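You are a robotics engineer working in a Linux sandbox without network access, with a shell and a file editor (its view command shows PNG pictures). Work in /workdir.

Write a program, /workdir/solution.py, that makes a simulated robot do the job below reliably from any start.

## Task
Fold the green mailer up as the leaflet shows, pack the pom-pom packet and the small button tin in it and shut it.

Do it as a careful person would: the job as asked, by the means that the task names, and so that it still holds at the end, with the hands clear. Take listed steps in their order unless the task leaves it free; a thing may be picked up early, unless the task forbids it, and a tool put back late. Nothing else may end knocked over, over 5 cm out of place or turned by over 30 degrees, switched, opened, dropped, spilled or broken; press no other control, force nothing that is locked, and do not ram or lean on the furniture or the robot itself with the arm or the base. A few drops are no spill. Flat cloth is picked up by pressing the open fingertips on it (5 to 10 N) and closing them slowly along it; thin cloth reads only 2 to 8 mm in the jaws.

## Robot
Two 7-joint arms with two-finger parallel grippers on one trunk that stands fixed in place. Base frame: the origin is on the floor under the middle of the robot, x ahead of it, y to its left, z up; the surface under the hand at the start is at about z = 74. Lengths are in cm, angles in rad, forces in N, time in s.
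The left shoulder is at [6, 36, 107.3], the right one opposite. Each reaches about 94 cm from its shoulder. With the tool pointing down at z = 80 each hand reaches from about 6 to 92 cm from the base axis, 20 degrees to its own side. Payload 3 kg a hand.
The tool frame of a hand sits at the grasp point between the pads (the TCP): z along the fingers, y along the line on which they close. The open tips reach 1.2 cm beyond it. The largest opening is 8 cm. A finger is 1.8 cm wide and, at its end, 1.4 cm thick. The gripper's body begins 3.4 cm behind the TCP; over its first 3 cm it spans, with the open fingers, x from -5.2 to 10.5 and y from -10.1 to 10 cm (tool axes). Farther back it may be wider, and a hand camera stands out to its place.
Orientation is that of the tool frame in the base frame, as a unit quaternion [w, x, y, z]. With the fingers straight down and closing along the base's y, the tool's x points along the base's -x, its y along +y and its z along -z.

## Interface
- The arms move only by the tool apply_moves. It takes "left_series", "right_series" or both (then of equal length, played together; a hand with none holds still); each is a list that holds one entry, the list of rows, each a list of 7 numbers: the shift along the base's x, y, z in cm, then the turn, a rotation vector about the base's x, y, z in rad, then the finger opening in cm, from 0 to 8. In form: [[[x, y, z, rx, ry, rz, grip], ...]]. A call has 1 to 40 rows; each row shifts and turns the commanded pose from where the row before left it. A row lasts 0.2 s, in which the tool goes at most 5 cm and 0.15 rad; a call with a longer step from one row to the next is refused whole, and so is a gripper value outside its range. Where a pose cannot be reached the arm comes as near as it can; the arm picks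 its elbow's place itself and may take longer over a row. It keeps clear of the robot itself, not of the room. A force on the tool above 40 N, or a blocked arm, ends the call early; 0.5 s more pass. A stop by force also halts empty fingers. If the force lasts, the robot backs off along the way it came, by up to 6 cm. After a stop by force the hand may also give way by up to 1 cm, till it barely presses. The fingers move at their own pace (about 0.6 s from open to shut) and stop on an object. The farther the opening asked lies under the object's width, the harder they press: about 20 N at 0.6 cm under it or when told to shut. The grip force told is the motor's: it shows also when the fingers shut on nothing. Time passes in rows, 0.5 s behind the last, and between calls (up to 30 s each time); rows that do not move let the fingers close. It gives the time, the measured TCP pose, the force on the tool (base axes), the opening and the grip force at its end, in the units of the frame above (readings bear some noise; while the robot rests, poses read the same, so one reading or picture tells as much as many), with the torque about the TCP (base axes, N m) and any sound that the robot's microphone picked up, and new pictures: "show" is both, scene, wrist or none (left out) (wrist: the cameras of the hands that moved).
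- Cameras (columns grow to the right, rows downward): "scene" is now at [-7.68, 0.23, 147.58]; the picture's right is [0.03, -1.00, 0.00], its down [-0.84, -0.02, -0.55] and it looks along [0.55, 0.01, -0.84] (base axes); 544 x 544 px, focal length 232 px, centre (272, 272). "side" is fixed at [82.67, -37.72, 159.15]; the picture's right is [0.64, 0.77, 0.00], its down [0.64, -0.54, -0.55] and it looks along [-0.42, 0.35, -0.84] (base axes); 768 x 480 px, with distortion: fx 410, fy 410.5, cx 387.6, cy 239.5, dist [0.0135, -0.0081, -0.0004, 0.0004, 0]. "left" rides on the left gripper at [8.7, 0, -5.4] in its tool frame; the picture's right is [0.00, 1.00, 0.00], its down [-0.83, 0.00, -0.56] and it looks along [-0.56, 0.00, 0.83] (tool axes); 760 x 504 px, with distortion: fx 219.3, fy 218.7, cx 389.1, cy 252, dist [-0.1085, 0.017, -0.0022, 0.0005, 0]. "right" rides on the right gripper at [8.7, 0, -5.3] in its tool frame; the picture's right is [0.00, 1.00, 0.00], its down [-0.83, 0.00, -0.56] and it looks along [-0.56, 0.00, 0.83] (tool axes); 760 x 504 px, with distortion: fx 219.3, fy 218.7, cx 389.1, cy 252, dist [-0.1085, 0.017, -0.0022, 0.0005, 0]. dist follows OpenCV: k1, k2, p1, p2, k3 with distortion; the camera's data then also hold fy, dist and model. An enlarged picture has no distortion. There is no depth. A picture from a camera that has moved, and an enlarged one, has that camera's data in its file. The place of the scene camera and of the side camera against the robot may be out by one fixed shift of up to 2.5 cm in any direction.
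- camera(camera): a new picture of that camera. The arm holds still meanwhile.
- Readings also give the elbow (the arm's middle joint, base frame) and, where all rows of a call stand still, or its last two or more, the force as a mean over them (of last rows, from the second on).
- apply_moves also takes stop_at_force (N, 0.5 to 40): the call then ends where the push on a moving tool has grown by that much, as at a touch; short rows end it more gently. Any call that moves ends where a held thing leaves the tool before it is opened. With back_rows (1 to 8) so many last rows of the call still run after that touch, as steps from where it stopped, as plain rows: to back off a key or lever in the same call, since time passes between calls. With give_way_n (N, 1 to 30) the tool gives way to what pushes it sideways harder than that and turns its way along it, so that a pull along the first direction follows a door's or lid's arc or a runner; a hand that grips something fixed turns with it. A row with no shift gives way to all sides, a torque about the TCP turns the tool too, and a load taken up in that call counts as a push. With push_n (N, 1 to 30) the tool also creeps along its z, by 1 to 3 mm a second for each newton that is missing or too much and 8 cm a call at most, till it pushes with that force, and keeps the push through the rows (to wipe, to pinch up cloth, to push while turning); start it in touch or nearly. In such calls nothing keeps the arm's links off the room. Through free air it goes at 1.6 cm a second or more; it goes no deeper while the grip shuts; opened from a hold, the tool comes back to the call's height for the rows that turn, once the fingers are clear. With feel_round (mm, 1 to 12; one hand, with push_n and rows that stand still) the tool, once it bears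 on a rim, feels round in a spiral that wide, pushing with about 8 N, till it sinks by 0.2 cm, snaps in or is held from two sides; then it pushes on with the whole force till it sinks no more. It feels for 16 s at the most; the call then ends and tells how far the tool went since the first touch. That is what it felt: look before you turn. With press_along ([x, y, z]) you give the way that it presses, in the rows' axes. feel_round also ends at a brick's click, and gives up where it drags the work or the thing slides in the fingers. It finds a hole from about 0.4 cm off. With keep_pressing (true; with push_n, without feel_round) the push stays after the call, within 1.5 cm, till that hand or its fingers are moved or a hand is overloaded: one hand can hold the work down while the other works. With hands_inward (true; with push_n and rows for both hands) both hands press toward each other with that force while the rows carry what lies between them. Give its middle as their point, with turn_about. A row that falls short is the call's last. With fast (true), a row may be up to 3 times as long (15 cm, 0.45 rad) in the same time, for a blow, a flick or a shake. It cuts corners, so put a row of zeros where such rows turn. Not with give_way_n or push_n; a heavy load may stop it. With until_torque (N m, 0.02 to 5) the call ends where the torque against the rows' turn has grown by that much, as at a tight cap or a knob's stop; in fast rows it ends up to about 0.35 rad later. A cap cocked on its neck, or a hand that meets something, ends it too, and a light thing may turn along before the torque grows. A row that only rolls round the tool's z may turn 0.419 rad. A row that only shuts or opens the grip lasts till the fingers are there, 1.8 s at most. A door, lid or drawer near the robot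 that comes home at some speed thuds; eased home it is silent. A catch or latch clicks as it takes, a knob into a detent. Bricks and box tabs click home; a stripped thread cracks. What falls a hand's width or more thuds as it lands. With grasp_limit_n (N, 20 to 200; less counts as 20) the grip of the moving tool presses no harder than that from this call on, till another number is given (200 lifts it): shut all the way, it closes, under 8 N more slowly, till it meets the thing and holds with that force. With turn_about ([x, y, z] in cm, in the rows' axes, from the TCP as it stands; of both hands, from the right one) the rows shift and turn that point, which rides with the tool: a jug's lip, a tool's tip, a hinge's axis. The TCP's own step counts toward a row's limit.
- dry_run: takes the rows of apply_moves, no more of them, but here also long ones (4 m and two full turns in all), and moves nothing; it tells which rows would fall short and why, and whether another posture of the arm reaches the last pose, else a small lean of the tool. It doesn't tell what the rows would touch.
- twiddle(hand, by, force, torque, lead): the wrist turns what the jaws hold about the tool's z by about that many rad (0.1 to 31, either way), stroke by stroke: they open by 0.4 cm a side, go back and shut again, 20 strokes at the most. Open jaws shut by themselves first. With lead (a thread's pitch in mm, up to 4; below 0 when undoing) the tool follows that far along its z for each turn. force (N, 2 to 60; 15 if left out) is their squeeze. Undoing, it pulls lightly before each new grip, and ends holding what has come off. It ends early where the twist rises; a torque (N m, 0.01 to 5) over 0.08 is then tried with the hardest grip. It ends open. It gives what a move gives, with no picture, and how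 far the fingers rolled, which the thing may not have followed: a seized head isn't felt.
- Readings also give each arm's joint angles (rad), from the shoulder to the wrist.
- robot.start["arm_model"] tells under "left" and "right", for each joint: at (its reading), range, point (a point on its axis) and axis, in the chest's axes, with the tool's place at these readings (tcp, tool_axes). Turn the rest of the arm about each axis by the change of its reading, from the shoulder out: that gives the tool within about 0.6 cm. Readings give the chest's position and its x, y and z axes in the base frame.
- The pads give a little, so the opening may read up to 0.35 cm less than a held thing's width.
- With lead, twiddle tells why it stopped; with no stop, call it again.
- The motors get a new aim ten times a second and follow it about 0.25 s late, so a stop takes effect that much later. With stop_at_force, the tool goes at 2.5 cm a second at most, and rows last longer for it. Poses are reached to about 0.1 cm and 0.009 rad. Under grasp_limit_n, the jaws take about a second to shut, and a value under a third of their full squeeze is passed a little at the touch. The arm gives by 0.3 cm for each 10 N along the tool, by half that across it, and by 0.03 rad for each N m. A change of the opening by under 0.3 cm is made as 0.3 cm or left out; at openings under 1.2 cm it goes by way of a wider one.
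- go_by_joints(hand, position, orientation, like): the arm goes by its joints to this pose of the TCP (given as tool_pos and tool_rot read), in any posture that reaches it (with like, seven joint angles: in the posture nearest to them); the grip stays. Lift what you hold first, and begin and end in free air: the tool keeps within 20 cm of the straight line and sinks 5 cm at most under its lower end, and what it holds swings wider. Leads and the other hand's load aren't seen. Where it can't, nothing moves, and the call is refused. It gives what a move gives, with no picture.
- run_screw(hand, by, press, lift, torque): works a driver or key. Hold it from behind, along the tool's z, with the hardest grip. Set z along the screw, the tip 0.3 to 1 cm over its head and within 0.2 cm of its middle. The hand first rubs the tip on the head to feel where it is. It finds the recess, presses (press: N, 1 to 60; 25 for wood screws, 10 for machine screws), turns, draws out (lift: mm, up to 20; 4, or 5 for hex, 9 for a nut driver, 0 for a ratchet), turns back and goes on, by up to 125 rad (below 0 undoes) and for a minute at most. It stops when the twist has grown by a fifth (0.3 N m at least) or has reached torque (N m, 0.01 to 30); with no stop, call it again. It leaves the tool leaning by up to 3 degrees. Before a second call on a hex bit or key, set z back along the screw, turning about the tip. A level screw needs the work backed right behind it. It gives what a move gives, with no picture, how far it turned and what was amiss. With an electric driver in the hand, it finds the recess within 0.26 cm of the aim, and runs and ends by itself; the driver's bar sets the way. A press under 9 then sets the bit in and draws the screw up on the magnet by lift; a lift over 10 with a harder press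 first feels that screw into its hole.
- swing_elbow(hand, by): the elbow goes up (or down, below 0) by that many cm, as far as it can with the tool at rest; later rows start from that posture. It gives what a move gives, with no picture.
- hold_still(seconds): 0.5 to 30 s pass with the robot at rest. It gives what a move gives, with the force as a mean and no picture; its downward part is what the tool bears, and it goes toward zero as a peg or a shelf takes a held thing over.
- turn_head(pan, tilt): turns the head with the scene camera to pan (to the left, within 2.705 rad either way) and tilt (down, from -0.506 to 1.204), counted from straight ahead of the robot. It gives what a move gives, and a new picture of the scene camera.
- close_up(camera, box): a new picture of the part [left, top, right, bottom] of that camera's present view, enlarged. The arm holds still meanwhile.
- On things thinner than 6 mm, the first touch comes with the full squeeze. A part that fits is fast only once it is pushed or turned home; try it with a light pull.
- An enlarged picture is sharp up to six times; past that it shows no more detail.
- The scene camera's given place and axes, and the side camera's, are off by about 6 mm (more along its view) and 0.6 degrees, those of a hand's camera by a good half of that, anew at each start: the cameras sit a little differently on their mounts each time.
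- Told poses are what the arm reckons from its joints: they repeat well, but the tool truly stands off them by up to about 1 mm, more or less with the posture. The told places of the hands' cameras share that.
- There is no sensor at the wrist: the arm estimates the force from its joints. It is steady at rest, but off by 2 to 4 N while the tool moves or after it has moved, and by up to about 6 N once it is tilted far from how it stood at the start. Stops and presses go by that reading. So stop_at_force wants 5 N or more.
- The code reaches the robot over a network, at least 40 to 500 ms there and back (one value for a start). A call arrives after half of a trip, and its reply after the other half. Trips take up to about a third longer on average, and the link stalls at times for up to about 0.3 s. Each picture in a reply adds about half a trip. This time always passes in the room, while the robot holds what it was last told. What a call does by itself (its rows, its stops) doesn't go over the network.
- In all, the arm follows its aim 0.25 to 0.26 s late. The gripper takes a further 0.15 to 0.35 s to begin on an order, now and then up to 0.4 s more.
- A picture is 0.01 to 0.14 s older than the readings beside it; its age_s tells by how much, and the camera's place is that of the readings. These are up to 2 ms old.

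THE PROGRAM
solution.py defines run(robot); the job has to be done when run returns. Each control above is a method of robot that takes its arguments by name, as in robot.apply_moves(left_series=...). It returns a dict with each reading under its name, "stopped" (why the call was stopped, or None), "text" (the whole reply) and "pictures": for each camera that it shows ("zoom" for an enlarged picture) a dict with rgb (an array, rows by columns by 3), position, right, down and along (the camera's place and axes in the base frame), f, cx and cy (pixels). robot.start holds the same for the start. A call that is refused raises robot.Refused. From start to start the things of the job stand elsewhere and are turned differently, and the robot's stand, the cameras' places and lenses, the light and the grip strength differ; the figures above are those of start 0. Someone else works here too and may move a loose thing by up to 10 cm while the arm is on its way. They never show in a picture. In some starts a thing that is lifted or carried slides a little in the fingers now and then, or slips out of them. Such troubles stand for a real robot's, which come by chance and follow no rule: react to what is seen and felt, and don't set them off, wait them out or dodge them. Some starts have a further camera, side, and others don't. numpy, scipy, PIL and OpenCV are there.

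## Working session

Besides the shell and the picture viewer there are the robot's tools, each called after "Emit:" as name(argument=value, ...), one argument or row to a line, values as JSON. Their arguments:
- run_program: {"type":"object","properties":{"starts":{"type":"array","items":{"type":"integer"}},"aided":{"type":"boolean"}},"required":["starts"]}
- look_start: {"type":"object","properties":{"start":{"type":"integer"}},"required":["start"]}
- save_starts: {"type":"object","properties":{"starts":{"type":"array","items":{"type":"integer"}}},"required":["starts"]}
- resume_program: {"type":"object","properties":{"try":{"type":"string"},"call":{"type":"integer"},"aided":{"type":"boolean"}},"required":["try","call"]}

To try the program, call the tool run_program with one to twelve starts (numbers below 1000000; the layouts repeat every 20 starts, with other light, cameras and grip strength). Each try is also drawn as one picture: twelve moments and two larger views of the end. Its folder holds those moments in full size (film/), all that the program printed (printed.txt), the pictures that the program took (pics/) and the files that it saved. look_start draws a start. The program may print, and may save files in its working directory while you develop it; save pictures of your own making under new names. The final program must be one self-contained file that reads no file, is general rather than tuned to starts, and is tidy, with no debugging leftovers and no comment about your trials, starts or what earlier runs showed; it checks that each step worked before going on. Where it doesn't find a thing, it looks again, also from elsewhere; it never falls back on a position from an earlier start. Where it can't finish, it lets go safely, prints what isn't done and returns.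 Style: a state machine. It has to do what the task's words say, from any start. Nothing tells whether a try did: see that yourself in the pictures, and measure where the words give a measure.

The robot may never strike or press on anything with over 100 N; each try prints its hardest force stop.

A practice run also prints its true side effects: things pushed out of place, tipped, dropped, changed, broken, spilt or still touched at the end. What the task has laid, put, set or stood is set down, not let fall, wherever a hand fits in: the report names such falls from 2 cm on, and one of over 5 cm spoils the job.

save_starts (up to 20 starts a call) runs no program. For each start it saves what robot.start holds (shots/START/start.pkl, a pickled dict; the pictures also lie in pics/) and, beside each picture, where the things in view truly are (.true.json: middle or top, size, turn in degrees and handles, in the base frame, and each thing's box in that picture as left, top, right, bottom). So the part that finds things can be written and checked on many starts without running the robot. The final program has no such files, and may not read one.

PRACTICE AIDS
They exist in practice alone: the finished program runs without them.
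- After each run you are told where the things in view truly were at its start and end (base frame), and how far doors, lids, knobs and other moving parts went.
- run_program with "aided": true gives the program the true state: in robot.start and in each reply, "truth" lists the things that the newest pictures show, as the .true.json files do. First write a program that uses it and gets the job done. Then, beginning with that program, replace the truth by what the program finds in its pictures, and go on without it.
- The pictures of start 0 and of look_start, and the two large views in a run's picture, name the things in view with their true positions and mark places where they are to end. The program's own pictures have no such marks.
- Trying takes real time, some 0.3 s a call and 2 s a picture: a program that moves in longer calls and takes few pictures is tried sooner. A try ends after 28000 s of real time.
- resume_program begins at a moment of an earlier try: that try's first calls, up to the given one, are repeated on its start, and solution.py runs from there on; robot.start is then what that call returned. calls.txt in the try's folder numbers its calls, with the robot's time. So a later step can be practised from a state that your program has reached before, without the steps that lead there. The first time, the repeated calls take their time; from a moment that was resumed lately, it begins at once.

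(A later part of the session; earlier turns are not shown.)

```bash
cd /workdir; cat src/7_job.py
```

```text
# ---------------------------------------------------------------- the job

State = namedtuple("State", "name act folds back", defaults=({}, 0))  # the folds to check; how far a trouble sets back
TRIES = 4


class Job(Workplace):
    """The steps of the job. Each one takes the holds that it needs."""

    def __init__(self, robot):
        super().__init__(robot)
        self.things = []  # where the things to pack lie
        self.load = None  # the item in a hand, and the pose in which it was picked up
        self.centred = False
        self.troubles = Counter()

    def states(self):
        walls = {"back": 80, "front": 84}
        states = [
            State("find the mailer", self.survey),
            State("make room for the blank", self.make_room),
            State("square the blank", self.square_blank, back=1),
            State("make room for the hands", self.make_room),
            State("raise the front wall", self.raise_front_wall, {"front": 84}, back=2),
            State("loosen the back wall", self.loosen_back_wall, {**walls, "back": 25}),
            State("raise the back wall", self.raise_back_wall, walls),
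            State("bring the mailer within easy reach", self.centre_mailer, walls)]
        for side in (RIGHT, LEFT):
            for end, stroke in (("back", back_ear_stroke()), ("front", front_ear_stroke())):
                ear, act = f"{HAND[side]} {end} ear", partial(self.fold, side, stroke, ON_SIDE)
                states.append(State(f"turn in the {ear}", act, {**walls, ear: 88}))
        for side in (RIGHT, LEFT):
            outer = f"{HAND[side]} outer"
            states += [State(f"raise the {outer} wall", partial(self.raise_side, side), {"back": 80, outer: 44}),
                       State(f"lock the {HAND[side]} inner wall", partial(self.lock_side, side), {outer: 90})]
        for side in (RIGHT, LEFT):
            outer = f"{HAND[side]} outer"
            states.append(State(f"level the {HAND[side]} wall's top", partial(self.level_side, side), {outer: 90}))
        states += [State(f"pack the {item.name}", partial(self.pack, item)) for item in (PACKET, TIN)]
        for side in (RIGHT, LEFT):
            wing, act = f"{HAND[side]} wing", partial(self.fold, side, wing_stroke(), SIDE_PINCH)
            states.append(State(f"fold the {wing}", act, {"lid": 0, wing: 90}))
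        return states + [State("fold the tuck flap", self.fold_flap, {"lid": -20}),
                         State("shut the lid", self.shut_lid, {"lid": 90, "flap": 90})]

    def stand_clear(self):
        """After a trouble, put down or let go of everything, the working hand first."""
        for side in sorted(HAND, key=lambda side: self.holds[side] is not None):
            for step in (self.put_back, self.let_go, self.back_out, self.rest):
                try:
                    self.arms.take_stock(side)
                    step(side)
                except Trouble as trouble:
                    print(f"While standing clear: {trouble}")

    def recover(self, creases):
        """Find the mailer as a trouble has left it, and bring it back if it is out of easy reach."""
        if "back" in creases and not self.centred:
            self.settle_base(creases)
        self.look(*creases)
        astray = self.mailer.off(Frame(self.work_x(), 0, self.table.z, 0)) > 5
        if self.centred and astray and self.mailer.folds.get("lid", 0) < 10:
            self.centre_mailer()

    def settle_base(self, creases):
        """With its back wall bent but not up, the blank can rock onto its lid. If it has, hold the base down."""
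        self.look("base", *creases)
        try:
            if self.mailer.folds["base"] > 6:
                self.hold(LEFT, ON_SIDE)
        finally:
            self.mailer = self.mailer.folded({"base": 0})

    # ---- finding things

    def survey(self):
        """Find the blank and the table, and learn from them how the cameras sit."""
        anew = self.troubles["find the mailer"]
        apart = {side: [Pose(vec(48, (32 + 2 * anew) * side, self.table.z + 30), DOWN, 8)] for side in HAND}
        self.arms.move_both(apart)
        reply = self.robot.turn_head(pan=0.0, tilt=0.97 - 0.04 * anew)
        self.scene = self.balanced("scene", reply["pictures"]["scene"])
        blank = match_coarsely(View(self.scene), Mailer(50, 0, self.table.z, 0), range(-180, 180, 5))
        middle, pictures = Frame(*blank.world(CENTRE), 0), []
        side = LEFT if middle.y > 0 else RIGHT
        for camera, slant, reach in ((180, 0, 6), (90, 18, -2), (0, 0, 7)):
            place = turn((0, 0, 1), camera) @ vec(reach - anew, 0, 26 + anew)
            self.arms.move(side, middle.pose(side, Pose(place, lean(camera - 180, slant, camera), None)), speed=4)
            pictures.append(self.view(HAND[side]).picture)
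        self.rest(side)
        sight = match_coarsely(View(pictures[1]), blank, blank.yaw + np.arange(-6, 7, 3))
        blank, self.mounts[HAND[side]], share = fit_edges(pictures, sight, loose_mount=HAND_MOUNT)
        if share < 0.75:
            raise Trouble("the hand's camera doesn't see a flat blank")
        self.mounts["scene"] = None
        view = self.zoom(blank.world(CENTRE), 34)
        seen = match_coarsely(view, blank, blank.yaw + np.arange(-3, 4, 3))
        shift = np.r_[view.axes @ vec(blank.x - seen.x, blank.y - seen.y, 0), 0, 0, 0]
        _, self.mounts["scene"], share = fit_edges([view.picture], blank, (), shift, HEAD_MOUNT, move=False)
        edge = find_table_edge(View(pictures[-1], self.mounts[HAND[side]]), blank)
        if share < 0.75 or np.linalg.norm(self.mounts["scene"][:3]) > 5.5 or edge is None:
            raise Trouble("the cameras don't agree")
        self.mailer = blank
        self.table = Table(self.table.z, edge, find_far_limit(View(self.scene, self.mounts["scene"]), blank, edge))

    def find_on_table(self, item):
        """Where the item lies on the table, by the head's camera or else by a hand's."""
        for y, reach in ((20 * item.side, 40), (0, 75)):
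            view = self.zoom(vec(self.table.edge + 22, y, self.table.z), reach)
            place = find_item(view, item, self.table.z, self.table.edge)
            if place:
                return place
        for side in (item.side, -item.side):
            self.rest(side)
            self.arms.move(side, Pose(vec(self.table.edge + 16, 24 * side, self.table.z + 28), DOWN, 8))
            place = find_item(self.view(HAND[side]), item, self.table.z, self.table.edge)
            self.rest(side)
            if place:
                return place
        raise Trouble(f"the {item.name} isn't seen")

    def find_in_box(self, item):
        """Where the item lies flat on the mailer's floor, by its hand's camera; or None."""
        clear, over = (self.mailer.pose(LEFT, Pose(vec(x, item.spot[1], 27), DOWN, None)) for x in (-4, 2))
        self.arms.move(item.side, clear, over)
        place = find_item(self.view(HAND[item.side]), item, self.table.z + CARD, self.table.edge)
        self.arms.move(item.side, clear)
        self.rest(item.side)
        if place is None:
            return None
        rim = self.mailer.local(place.world(np.c_[item.outline, np.zeros(len(item.outline))]))
        return place if (abs(rim[:, :2]) < (WALL_X + 0.5, SIDE_Y)).all() else None

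    # ---- moving the things to pack

    def pick(self, item, place, slant):
        """Grasp the item with the hand leaning toward the robot by an angle, and lift it a little."""
        side = item.side
        place = replace(place, yaw=(place.yaw + 95) % 180 - 95 if item is PACKET else 0)
        self.rest(side, item.width + 2.6)
        for height in (13, 5, 5, 5):
            aimed_at = place
            self.arms.move(side, *(place.pose(LEFT, item_grasp(0, 0, z, slant)) for z in (13, height)), speed=4)
            place = find_item(self.view(HAND[side]), item, place.z, self.table.edge, near=place)
            if place is None:
                raise Trouble(f"the {item.name} isn't under the hand")
            turned = wrap(2 * (place.yaw - aimed_at.yaw)) / 2 if item is PACKET else 0
            place = replace(place, yaw=aimed_at.yaw + turned)
            if height < 13 and place.off(aimed_at) < 1.2:
                break
        grasp = place.pose(LEFT, item_grasp(0, 0, GRASP_HEIGHT, slant))
        self.arms.move(side, grasp.shifted(z=2.1))
        if self.arms.move(side, grasp, speed=0.4, stop_at_force=8):
            raise Trouble(f"a finger came down on the {item.name}")
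        self.arms.open(side, 0, grasp_limit_n=20)
        self.load = item, grasp
        self.arms.move(side, self.arms.aim[side].shifted(z=0.8), speed=0.5)
        if abs(self.arms.read(side, "opening") - item.width) > 0.5:
            raise Trouble(f"the {item.name} isn't in the fingers")

    def set_down(self, item, pose):
        """Lower the item toward a pose till something bears it or the hand, and let go."""
        self.arms.move(item.side, pose, speed=0.2, stop_at_force=6)
        self.load = None
        self.arms.move(item.side, self.arms.pose(item.side).shifted(z=0.1).opened(item.width + 0.8))
        self.arms.wait(0.5)
        self.arms.move(item.side, self.arms.aim[item.side].shifted(-1, 0, 9), grasp_limit_n=200)

    def put_back(self, side):
        """If the hand still has an item, set it down where it was picked up."""
        if self.load and self.load[0].side == side:
            (item, grasp), now, self.load = self.load, self.arms.aim[side], None
            if self.arms.read(side, "opening") > item.width / 3:
                if np.linalg.norm(now.p - grasp.p) > 2:
                    above = grasp.shifted(z=10)
                    self.arms.move(side, now.shifted(z=above.p[2] - now.p[2]), above, grasp.shifted(z=1))
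                self.set_down(item, grasp)

    def put_aside(self, item):
        """Move the item out of the way of the card and of the hands, if it isn't; gives where it lies."""
        def in_the_way(x, y):
            return abs(y) < 32.5 or x < (self.work_x() + 4.5 if abs(y) < 38 else 47)

        card = flat(np.vstack([RIMS[name][0] @ R.T + t for name, (R, t) in self.mailer.placements().items()]))
        place, y = self.find_on_table(item), 33.5 * item.side
        free = [x for x in np.arange(self.table.edge + 7, min(self.table.far - 8, 70))
                if not in_the_way(x, y) and abs(card - complex(x, y)).min() > 7]
        x = min(free, key=lambda x: abs(x - place.x), default=None)
        if in_the_way(place.x, place.y) and free and np.hypot(x - place.x, y - place.y) > 1.5:
            spot = Frame(x, y, self.table.z, 55 if item is PACKET else 0)
            self.pick(item, place, -18)
            put = spot.pose(LEFT, item_grasp(0, 0, GRASP_HEIGHT, -18))
            self.arms.move(item.side, put.shifted(z=0.8), speed=1.5, spin=0.1)
            self.set_down(item, put)
            self.rest(item.side)
            place = self.find_on_table(item)
        return place

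    def make_room(self):
        self.things = [complex(place.x, place.y) for place in map(self.put_aside, (PACKET, TIN))]

    def fetch(self, item):
        """Pick the item up. If it lies close to the box, the box has to make way first."""
        side, place = item.side, self.find_on_table(item)
        x, y, _ = self.mailer.local((place.x, place.y, 0))
        if abs(x) < WALL_X + 1 and abs(y) < SIDE_Y + 1:
            raise Trouble(f"the {item.name} lies askew in the mailer")
        if abs(y) < 21:
            self.drag(-side, self.work_x(), side * np.clip(side * place.y - 24, -15, 0))
            self.let_go(-side)
            place = self.put_aside(item)
            self.centre_mailer()
        self.pick(item, place, GRASP_SLANT)

    def pack(self, item):
        side, (x, y) = item.side, item.spot
        self.let_go_all()
        self.look()
        if self.troubles[f"pack the {item.name}"] and self.find_in_box(item):
            return
        self.fetch(item)
        self.arms.move(side, self.arms.aim[side].shifted(z=9))
        beside, over = (self.mailer.pose(LEFT, item_grasp(*point)) for point in ((-1, 28 * side, 11), (0, y, 10)))
        self.arms.move(side, beside, over)
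        held = find_item(self.view(HAND[side]), item, self.table.z + 10 - GRASP_HEIGHT, self.table.edge)
        if held is None:
            raise Trouble(f"the {item.name} isn't seen in the fingers")
        x -= np.clip(self.mailer.local((held.x, held.y, 0))[0], -1.5, 1.5)
        self.arms.move(side, *(self.mailer.pose(LEFT, item_grasp(x, y, z)) for z in (9, 3.4)), speed=1)
        self.set_down(item, self.mailer.pose(LEFT, item_grasp(x, y, 1.5)))
        if self.find_in_box(item) is None:
            raise Trouble(f"the {item.name} doesn't lie in the mailer")

    # ---- folding

    def square_blank(self):
        planner = PushPlanner(self.table, self.things, caution=2 * (self.troubles["square the blank"] % 2))
        self.look()
        for _ in range(24):
            if planner.distance(flat(self.mailer.world(CENTRE)), np.exp(1j * np.radians(self.mailer.yaw))) < 0.8:
                return
            push = planner.plan(self.mailer)
            if push is None:
                break
            self.push(push)
        raise Trouble("the blank can't be pushed to the table's edge")

    def push(self, push):
        side = LEFT if np.mean(push.track, 0)[1] > 0 else RIGHT
        R = lean(0, 0, side * ((side * push.normal + 60) % 180 + 30))
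        track = [tip_at((x, y, self.table.z), R, 0) for x, y in push.track]
        self.rest(side, 0)
        self.arms.move(side, track[0].shifted(z=14), track[0].shifted(z=3.5), speed=4)
        if self.arms.move(side, track[0].shifted(z=0.7), speed=0.5, stop_at_force=10):
            raise Trouble("something lies under the finger")
        self.arms.hover(side, 0.13)
        height = self.arms.aim[side].p[2] - track[0].p[2]
        self.arms.move(side, *(pose.shifted(z=height) for pose in track[1:]), speed=0.5, stop_at_force=9)
        away = -0.8 * vec(*cos_sin(push.normal), 0)
        self.arms.move(side, self.arms.aim[side].shifted(*away).shifted(z=0.4), speed=0.5)
        self.arms.move(side, self.arms.aim[side].shifted(z=12), speed=4)
        self.rest(side)
        self.look(expected=push.result)

    def raise_front_wall(self):
        like, (approach, *legs) = front_wall_stroke()
        self.play(RIGHT, Stroke(like, [approach]))
        self.hold(LEFT, ON_BASE)
        self.play(RIGHT, Stroke(None, legs))
        self.let_go(LEFT)
        self.rest(RIGHT)

    def loosen_back_wall(self):
        """Lift the base against the back wall, so that the lid stands off the table afterward."""
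        if self.holds[LEFT] is None:
            self.drag(RIGHT, max(min(self.table.far - 32, 49), self.table.edge + 6.5), 0)
        self.hold(RIGHT, LEVER)
        self.hold(LEFT, ON_BACK)
        self.move(RIGHT, *map(lever_pose, range(0, 66, 5)), speed=1)
        self.arms.wait(5)
        self.move(RIGHT, *map(lever_pose, range(60, 34, -5)), speed=1)
        self.let_go(LEFT)
        self.move(RIGHT, *map(lever_pose, range(30, -1, -5)), speed=0.5, stop_at_force=10)

    def raise_back_wall(self):
        self.hold(LEFT, ON_SIDE)
        self.let_go(RIGHT)
        self.look("back")
        self.fold(RIGHT, back_wall_stroke(np.clip(self.mailer.folds["back"], 15, 50)), ON_SIDE)

    def work_x(self):
        """Where the base has to be for the arms to get at all its sides."""
        return max(min(self.table.far - 17, 52), self.table.edge + 9)

    def centre_mailer(self):
        self.let_go(LEFT)
        self.drag(RIGHT, self.work_x(), 0)
        self.let_go(RIGHT)
        self.centred = True

    def fold(self, side, stroke, hold):
        """Play a stroke with one hand while the other holds the mailer."""
        self.let_go(side)
        self.hold(-side, hold)
        self.play(side, stroke)
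        self.rest(side)

    def raise_side(self, side):
        """Lift the mailer by its front wall, hook a fingertip under the side and swing it up."""
        self.let_go(side)
        self.hold(-side, FRONT_PINCH)
        if side == RIGHT:
            self.play(side, back_wall_nudge())
        grasp, put = self.arms.aim[-side], partial(self.mailer.pose, side)
        self.play(side, Stroke((0, 25, 20, 135, 75, 40, -55), [Leg([side_hook(-4.2, 24.5, 6)])]))
        lifted = grasp.shifted(z=3 if side == RIGHT else 2.2)
        self.arms.move_both({side: [put(side_hook(-4.2, 24, 1.15))], -side: [lifted]}, 1)
        self.move(side, side_hook(-4.2, 21.6, 1.15), speed=0.4)
        self.arms.move_both({side: [put(side_hook(-4.2, 21.4, 1.3)), put(side_arc(15))],
                             -side: [grasp.shifted(z=0.3), grasp.shifted(z=-0.2)]}, 0.4)
        self.play(side, Stroke(None, [Leg([*map(side_arc, range(20, 91, 5))], 0.8, dwell=4),
                                      Leg([*map(side_arc, range(85, 44, -10)), side_arc(45).shifted(0, 1, 5)], 1.5)]))
        self.rest(side)

    def lock_side(self, side):
        """Roll the inner panel in, squeeze its tabs over their slots and press them in till both click."""
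        outer, top, inner = (f"{HAND[side]} {part}" for part in ("outer", "top", "inner"))
        if self.mailer.folds[outer] < 80:
            self.arms.clicks = 0
        self.hold(-side, FRONT_PINCH)
        self.play(side, gathering_stroke() if top in self.mailer.folds else roll_stroke())
        self.mailer = self.mailer.folded({top: 55, inner: 62})
        self.arms.open(-side, 1.3)
        for _ in range(10):
            self.play(side, squeeze_stroke(self.arms.read(side, "opening")))
            if self.arms.read(side, "opening") < 1:
                self.play(side, seating_stroke())
            if self.arms.clicks >= 2:
                break
        else:
            raise Trouble("the tabs didn't click")
        self.mailer = self.mailer.folded({top: 85, inner: 95, "front": 88, "back": 88})
        self.play(side, Stroke(None, [Leg([side_jaws(9.2, 4, 3)], 0.3), Leg([side_jaws(9.2, 13, 3).shifted(-1)])]))
        self.rest(side)
        self.let_go(-side)

    def level_side(self, side):
        """Press the inner edge of a side wall's top, which sinks the tabs all the way into their slots."""
        high, low, edge = (tip_at((x, 8.7, z), lean(180, 10, 180), 0) for x, z in ((-3, 14), (-1, 8.5), (-1, 6.7)))
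        self.rest(side, 0)
        self.move(side, high, low)
        self.arms.press(side, self.mailer.pose(side, edge), 20)
        self.arms.wait(4)
        self.move(side, low, speed=0.5)
        self.move(side, high)
        self.rest(side)

    def fold_flap(self):
        """The head sees the folded flap edge on, so the fingers tell whether it came along."""
        like, legs = flap_stroke(self.mailer.folds["lid"] + self.mailer.folds["back"] - 90)
        self.hold(RIGHT, SIDE_PINCH)
        self.play(LEFT, Stroke(like, legs[:-2]))
        self.check_pinch(LEFT, CARD)
        self.play(LEFT, Stroke(None, legs[-2:]))
        self.rest(LEFT)
        self.mailer = self.mailer.folded({"flap": 60})

    def press_lid(self):
        """Press the lid's front end down. The height at which it bears the fingertips tells whether it is home."""
        high, low, under = (tip_at((-3.7, 0, z), DOWN, 0) for z in (15, 9, 5.6))
        self.rest(LEFT, 0)
        self.move(LEFT, high, low)
        borne = self.move(LEFT, under, speed=0.15, stop_at_force=12)
        height = self.arms.pose(LEFT).p[2] - tip_at((0, 0, self.table.z), DOWN).p[2]
        self.move(LEFT, high)
        self.rest(LEFT)
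        if not borne or height > WALL_TOP + 0.1:
            raise Trouble("the lid doesn't go home")

    def shut_lid(self):
        """Close the lid, and look from the side whether it stays down with the hands off."""
        self.fold(LEFT, closing_stroke(), ON_RIM)
        self.let_go(RIGHT)
        self.press_lid()
        self.play(RIGHT, Stroke(ON_SIDE.like, [Leg([Pose(vec(0, 11, 14), ON_SIDE.pose.R, 8)])]))
        view = self.view("right")
        seen, _ = fit_mailer(view, self.mailer.folded({"lid": 90, "flap": 90}), ["lid"])
        seen, _, share = fit_edges([view.picture], seen, ["lid"], view.mount, HAND_MOUNT)
        self.rest(RIGHT)
        self.mailer = self.mailer.folded(seen.folds)
        if share < 0.55 or seen.folds["lid"] + seen.folds["back"] < 171:
            raise Trouble("the lid hasn't stayed shut")


def run(robot):
    job = Job(robot)
    states, now, unsure = job.states(), 0, None
    while now < len(states):
        state = states[now]
        try:
            if unsure is not None and job.mailer:
                job.recover(unsure)
            unsure = None
            state.act()
            if state.folds:
                job.check_folds(state.folds)
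            now += 1
        except Trouble as trouble:
            print(f"Trying to {state.name}: {trouble}")
            job.stand_clear()
            job.troubles[state.name] += 1
            if job.troubles[state.name] == TRIES:
                print("Not done:", "; ".join(left.name for left in states[now:]))
                return
            now -= state.back
            unsure = {**states[now].folds, **state.folds}
    print("The mailer is folded, packed and shut.")
```

```bash
cd /workdir; cat src/3_arms.py src/6_cell.py
```

```text
# ---------------------------------------------------------------- the arms

class Arms:
    """Moves the hands through poses and keeps the latest readings."""

    def __init__(self, robot):
        self.robot, self.reading = robot, robot.start
        self.model = robot.start["arm_model"]
        self.aim = {side: self.pose(side) for side in HAND}
        self.clicks = 0

    def call(self, control, **arguments):
        try:
            self.reading = getattr(self.robot, control)(**arguments)
        except self.robot.Refused as refusal:
            raise Trouble(f"the robot refused a move: {refusal}") from None
        heard = [line for line in self.reading["text"].splitlines() if line.startswith("heard")]
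        self.clicks += sum(line.count("click") for line in heard)

    def read(self, side, name):
        return np.asarray(self.reading[f"{HAND[side]}_{name}"], float)

    def pose(self, side):
        R = Rotation.from_quat(np.roll(self.read(side, "tool_rot"), -1)).as_matrix()
        return Pose(self.read(side, "tool_pos"), R, float(np.clip(self.read(side, "opening"), 0, 8)))

    def force(self, side):
        return self.read(side, "contact_force")

    def take_stock(self, side):
        self.aim[side] = self.pose(side).opened(self.aim[side].grip)

    def wait(self, seconds):
        self.call("hold_still", seconds=seconds)

    def rows_through(self, paths, speed, spin):
        """Cut the paths into rows; gives for each hand the rows and the poses that they reach."""
        rows, poses = {side: [] for side in paths}, {side: [self.aim[side]] for side in paths}
        for goals in zip(*paths.values()):
            legs = {side: (poses[side][-1], goal) for side, goal in zip(paths, goals)}
            steps = {side: np.r_[b.p - a.p, rotvec(b.R @ a.R.T)] for side, (a, b) in legs.items()}
            count = max(max(np.linalg.norm(d[:3]) / speed, np.linalg.norm(d[3:]) / spin) for d in steps.values())
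            count = max(1, int(np.ceil(count - 1e-6)))
            for side, (a, b) in legs.items():
                grip, step = float(a.grip if b.grip is None else b.grip), steps[side] / count
                rows[side] += [[*map(float, step), grip]] * count
                poses[side] += [Pose(a.p + step[:3] * i, Rotation.from_rotvec(step[3:] * i).as_matrix() @ a.R, grip)
                                for i in range(1, count + 1)]
        return rows, poses

    def move_both(self, paths, speed=3.0, spin=0.14, **options):
        """Play paths of equal length, at most so many cm and rad a row. True if a touch ended them."""
        rows, poses = self.rows_through(paths, speed, spin)
        for first in range(0, len(next(iter(rows.values()))), 40):
            series = {f"{HAND[side]}_series": [rows[side][first:first + 40]] for side in paths}
            self.call("apply_moves", **series, **options)
            for side in paths:
                self.aim[side] = poses[side][:first + 41][-1]
            stop = self.reading["stopped"]
            if stop:
                for side in HAND if "limit" in stop else paths:
                    self.take_stock(side)
                if "left the tool" in stop:
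                    raise Dropped(stop)
                if "stop_at_force" in options:
                    return True
                raise Trouble(stop)
            for side in paths:
                if f"{HAND[side]} hand out of reach" in self.reading["text"]:
                    wanted = self.aim[side]
                    self.take_stock(side)
                    if np.linalg.norm(self.aim[side].p - wanted.p) > 1.5:
                        raise Trouble(f"the {HAND[side]} hand can't reach")
        if any(abs(self.read(side, "opening") - self.aim[side].grip) > 0.3 and self.read(side, "grip_force") < 10
               for side in paths):
            self.wait(0.7)
        return False

    def move(self, side, *path, **options):
        return self.move_both({side: path}, **options)

    def work_to(self, side, pose, **options):
        """Move on to a pose, though card that slides between the fingers is told as a loss."""
        for _ in range(8):
            with suppress(Dropped):
                return self.move(side, pose, **options)
        return self.move(side, pose, **options)

    def open(self, side, grip, **options):
        self.work_to(side, self.aim[side].opened(grip), **options)

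    def forward(self, side, joints):
        """The tool's place and axes in the chest's frame, and their derivatives by the joints."""
        model = self.model[HAND[side]]
        R, t, points, axes = np.eye(3), np.zeros(3), [], []
        for point, axis, change in zip(np.array(model["point"]), np.array(model["axis"]), joints - model["at"]):
            points.append(R @ point + t)
            axes.append(R @ axis)
            link = Rotation.from_rotvec(axis * change).as_matrix()
            R, t = R @ link, t + R @ (point - link @ point)
        p = R @ model["tcp"] + t
        return p, R @ np.transpose(model["tool_axes"]), np.r_[np.cross(axes, p - points).T, np.transpose(axes) * 30]

    def posture(self, side, pose, like):
        """Joint angles near the given ones that reach a pose; the shoulder stays if it can."""
        chest = np.array(self.reading["chest axes"])
        p, R = chest @ (pose.p - self.reading["chest position"]), chest @ pose.R
        low, high = np.transpose(self.model[HAND[side]]["range"])
        joints = np.radians(vec(*like))
        for step in range(120):
            at, axes, slopes = self.forward(side, joints)
            miss = np.r_[p - at, rotvec(R @ axes.T) * 30]
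            if np.linalg.norm(miss) < 0.02:
                break
            slopes[:, 0] *= step >= 60
            change = slopes.T @ np.linalg.solve(slopes @ slopes.T + np.eye(6), miss * min(1, 6 / np.linalg.norm(miss)))
            joints = np.clip(joints + change, low + 0.05, high - 0.05)
        return joints

    def swing(self, side, pose, like):
        """Go to a pose in free air by the joints, into a posture like the given one."""
        joints = self.posture(side, pose, like)
        for _ in range(3):
            self.call("go_by_joints", hand=HAND[side], position=pose.p.tolist(), like=joints.tolist(),
                      orientation=np.roll(Rotation.from_matrix(pose.R).as_quat(), 1).tolist())
            self.take_stock(side)
            if np.linalg.norm(self.aim[side].p - pose.p) < 0.5:
                return
        raise Trouble(f"the {HAND[side]} arm can't take its posture")

    def press(self, side, pose, newtons):
        """Come down on a pose that just touches, and bear on it with a steady force."""
        def sag(force):
            return pose.R @ (vec(0.02, 0.02, 0.032) * (force @ pose.R))

        self.move(side, pose.shifted(z=0.8), speed=1.5)
        self.wait(0.5)
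        idle, wanted = self.force(side), vec(0, 0, newtons)
        self.move(side, pose, pose.shifted(*-0.75 * sag(wanted)), speed=0.2)
        for _ in range(4):
            missing = wanted - (self.force(side) - idle)
            if abs(missing).max() < 2:
                break
            self.move(side, self.aim[side].shifted(*-0.8 * sag(missing)), speed=0.15)
        if self.force(side)[2] - idle[2] < newtons / 2:
            raise Trouble(f"the {HAND[side]} hand found nothing to bear on")

    def hover(self, side, gap):
        """Feel for the surface just under the hand, then hold the fingertips that far above it."""
        if not self.move(side, self.aim[side].shifted(z=-2), speed=0.05, stop_at_force=6):
            raise Trouble("no table under the hand")
        wanted = self.pose(side).p[2] + gap
        self.move(side, self.aim[side].shifted(z=gap + 0.3), speed=0.3)
        for _ in range(4):
            miss = wanted - self.pose(side).p[2]
            if abs(miss) < 0.03:
                break
            self.move(side, self.aim[side].shifted(z=0.85 * miss), speed=0.1)

# ---------------------------------------------------------------- looking and holding

class Workplace:
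    """What is known of the table and the mailer, and the ways to look at it and to hold it."""

    def __init__(self, robot):
        self.robot, self.arms = robot, Arms(robot)
        self.table = Table(z=74.0, edge=None, far=None)
        self.mailer = self.scene = None
        self.mounts = {"scene": None, "left": None, "right": None}
        self.gains = {camera: colour_gains(picture["rgb"]) for camera, picture in robot.start["pictures"].items()}
        self.holds = {LEFT: None, RIGHT: None}

    def balanced(self, camera, picture):
        """The picture without its camera's colour cast."""
        if self.gains.get(camera) is None:
            self.gains[camera] = colour_gains(picture["rgb"])
        gains = self.gains[camera]
        return picture if gains is None else {**picture, "rgb": np.minimum(picture["rgb"] * gains, 255 * gains.min())}

    def view(self, camera):
        self.arms.wait(0.5)
        return View(self.balanced(camera, self.robot.camera(camera=camera)["pictures"][camera]), self.mounts[camera])

    def zoom(self, point, reach):
        """The head's enlarged view of what lies within reach of a point."""
        scene = View(self.scene, self.mounts["scene"])
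        half = min(reach / scene.pixel_size(point), min(scene.centre))
        u, v = np.clip(scene.project(point), half, vec(*scene.rgb.shape[1::-1]) - half)
        reply = self.robot.close_up(camera="scene", box=[int(u - half), int(v - half), int(u + half), int(v + half)])
        return View(self.balanced("scene", reply["pictures"]["zoom"]), self.mounts["scene"])

    def look(self, *creases, expected=None):
        """Find the mailer again, and how far the given creases are folded."""
        guess = expected or self.mailer
        for reach, yaws in ((32, None), (45, range(-30, 31, 5)), (60, range(-60, 61, 5))):
            view = self.zoom(guess.world((5, 0, 4)), reach)
            start = guess if yaws is None else match_coarsely(view, guess, guess.yaw + np.array(yaws))
            found, share = fit_mailer(view, start, creases)
            if share > 0.72 and found.off(guess) < 24:
                self.mailer = found
                return view
        raise Trouble("the mailer isn't seen as it should look")

    def check_folds(self, folds):
        """Look whether creases have stayed at about the angles that they should keep."""
        self.look(*folds, expected=self.mailer.folded(folds))
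        for name, angle in folds.items():
            if angle > 0 and self.mailer.folds[name] < 0.7 * angle:
                raise Trouble(f"the {name} panel hasn't stayed folded")

    def in_place(self):
        """Whether what the hands leave to be seen of the mailer agrees with where it was."""
        view = self.zoom(self.mailer.world((5, 0, 4)), 32)
        return find_edges(view, self.mailer, 0.6 / view.pixel_size(self.mailer.world(CENTRE)))[3] > 0.55

    def ready(self, side, R, like, grip=None):
        """Stand by at that side of the table, with the hand so turned and the arm in a posture."""
        pose, now = Pose(vec(48, 27 * side, self.table.z + 38) + 14 * R[:, 2], R, grip), self.arms.aim[side]
        if np.linalg.norm(pose.p - now.p) > 0.5 or np.linalg.norm(rotvec(R @ now.R.T)) > 0.03:
            self.arms.swing(side, pose, like)
        if grip is not None and grip != now.grip:
            self.arms.open(side, grip)

    def rest(self, side, grip=None):
        self.ready(side, DOWN, UPRIGHT, grip)

    def move(self, side, *path, **options):
        """Move through poses that are given for the left hand in the mailer's frame."""
        return self.arms.move(side, *(self.mailer.pose(side, pose) for pose in path), **options)

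    def play(self, side, stroke):
        if stroke.like:
            first = self.mailer.pose(side, stroke.legs[0].poses[0])
            self.rest(side)
            self.ready(side, first.R, stroke.like, first.grip)
        for leg in stroke.legs:
            move = self.arms.move if len(leg.poses) > 1 else self.arms.work_to
            limit = {"stop_at_force": leg.newtons} if leg.newtons else {}
            move(side, *(self.mailer.pose(side, pose) for pose in leg.poses), speed=leg.speed, spin=leg.spin, **limit)
            if leg.dwell:
                self.arms.wait(leg.dwell)

    def hold(self, side, hold):
        """Take a hold on the mailer, unless the hand has it already."""
        if self.holds[side] is hold:
            return
        self.let_go(side)
        self.play(side, Stroke(hold.like, [Leg([hold.pose.shifted(*hold.way).shifted(z=3)])]))
        if not self.in_place():
            raise Trouble("the mailer has moved")
        self.holds[side] = hold
        if hold.newtons:
            self.move(side, hold.pose.shifted(*hold.way), hold.pose.shifted(z=2))
            self.arms.press(side, self.mailer.pose(side, hold.pose), hold.newtons)
            return
        sag = 0 if hold is SIDE_PINCH else -0.45
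        self.move(side, hold.pose.shifted(*hold.way).shifted(sag), hold.pose.shifted(sag), speed=2)
        self.move(side, hold.pose.shifted(sag / 3).opened(hold.wall + 0.9))
        self.move(side, hold.pose.opened(0), grasp_limit_n=200)
        self.check_pinch(side, hold.wall)

    def check_pinch(self, side, thickness):
        if abs(self.arms.read(side, "opening") - thickness) > 0.1 + 0.15 * thickness:
            raise Trouble("the fingers haven't got the card")

    def let_go(self, side):
        hold, self.holds[side] = self.holds[side], None
        if hold is None:
            return
        if hold.newtons:
            self.arms.move(side, self.arms.pose(side).shifted(z=0.6).opened(None), speed=0.4)
        else:
            self.arms.open(side, 3)
        way = self.mailer.R @ (vec(*hold.way) * (1, side, 1))
        self.arms.move(side, self.arms.aim[side].shifted(*way))
        self.rest(side)

    def let_go_all(self):
        for side in HAND:
            self.let_go(side)

    def back_out(self, side):
        """Slacken the fingers and draw the hand out, then up and toward its own side."""
        now = self.arms.pose(side)
        if now.p[2] < self.table.z + 23:
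            self.arms.open(side, min(now.grip + 1.5, 8))
            clear = self.arms.aim[side].shifted(*(vec(0, 0, 6) if now.R[2, 2] < -0.9 else -6 * now.R[:, 2]))
            self.arms.work_to(side, clear, speed=0.6)
        now = self.arms.aim[side]
        out, up = side * max(20 - side * now.p[1], 0), max(self.table.z + 24 - now.p[2], 0)
        self.arms.move(side, now.shifted(0, out / 2, up), now.shifted(0, out, up), speed=2)

    def drag(self, side, x, y):
        """Slide the mailer by its front wall to a place, square to the robot.

        The fingers leave it squarer than the head can see it, which puts that camera right.
        """
        self.hold(side, HANDLE)
        start = self.mailer
        stations = np.linspace((start.x, start.y, start.yaw), (x, y, 0), 9)
        way = [replace(start, x=a, y=b, yaw=yaw) for a, b, yaw in stations]
        grasp = HANDLE.pose.opened(None)
        self.arms.move(side, *(place.pose(side, grasp).shifted(z=0.2) for place in way), way[-1].pose(side, grasp),
                       speed=1.5, spin=0.08)
        loose = () if "right top" in start.folds else ("back", "front")
        view = self.look(*loose, expected=way[-1])
        square = replace(self.mailer, x=x + 0.1, yaw=0.0)
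        if self.mailer.off(square) > 1.5 or abs(square.y - y) > 2.5:
            raise Trouble("the mailer didn't come along with the hand")
        self.mailer = square
        self.mounts["scene"] = fit_edges([view.picture], square, (), view.mount, HEAD_MOUNT, move=False)[1]
```

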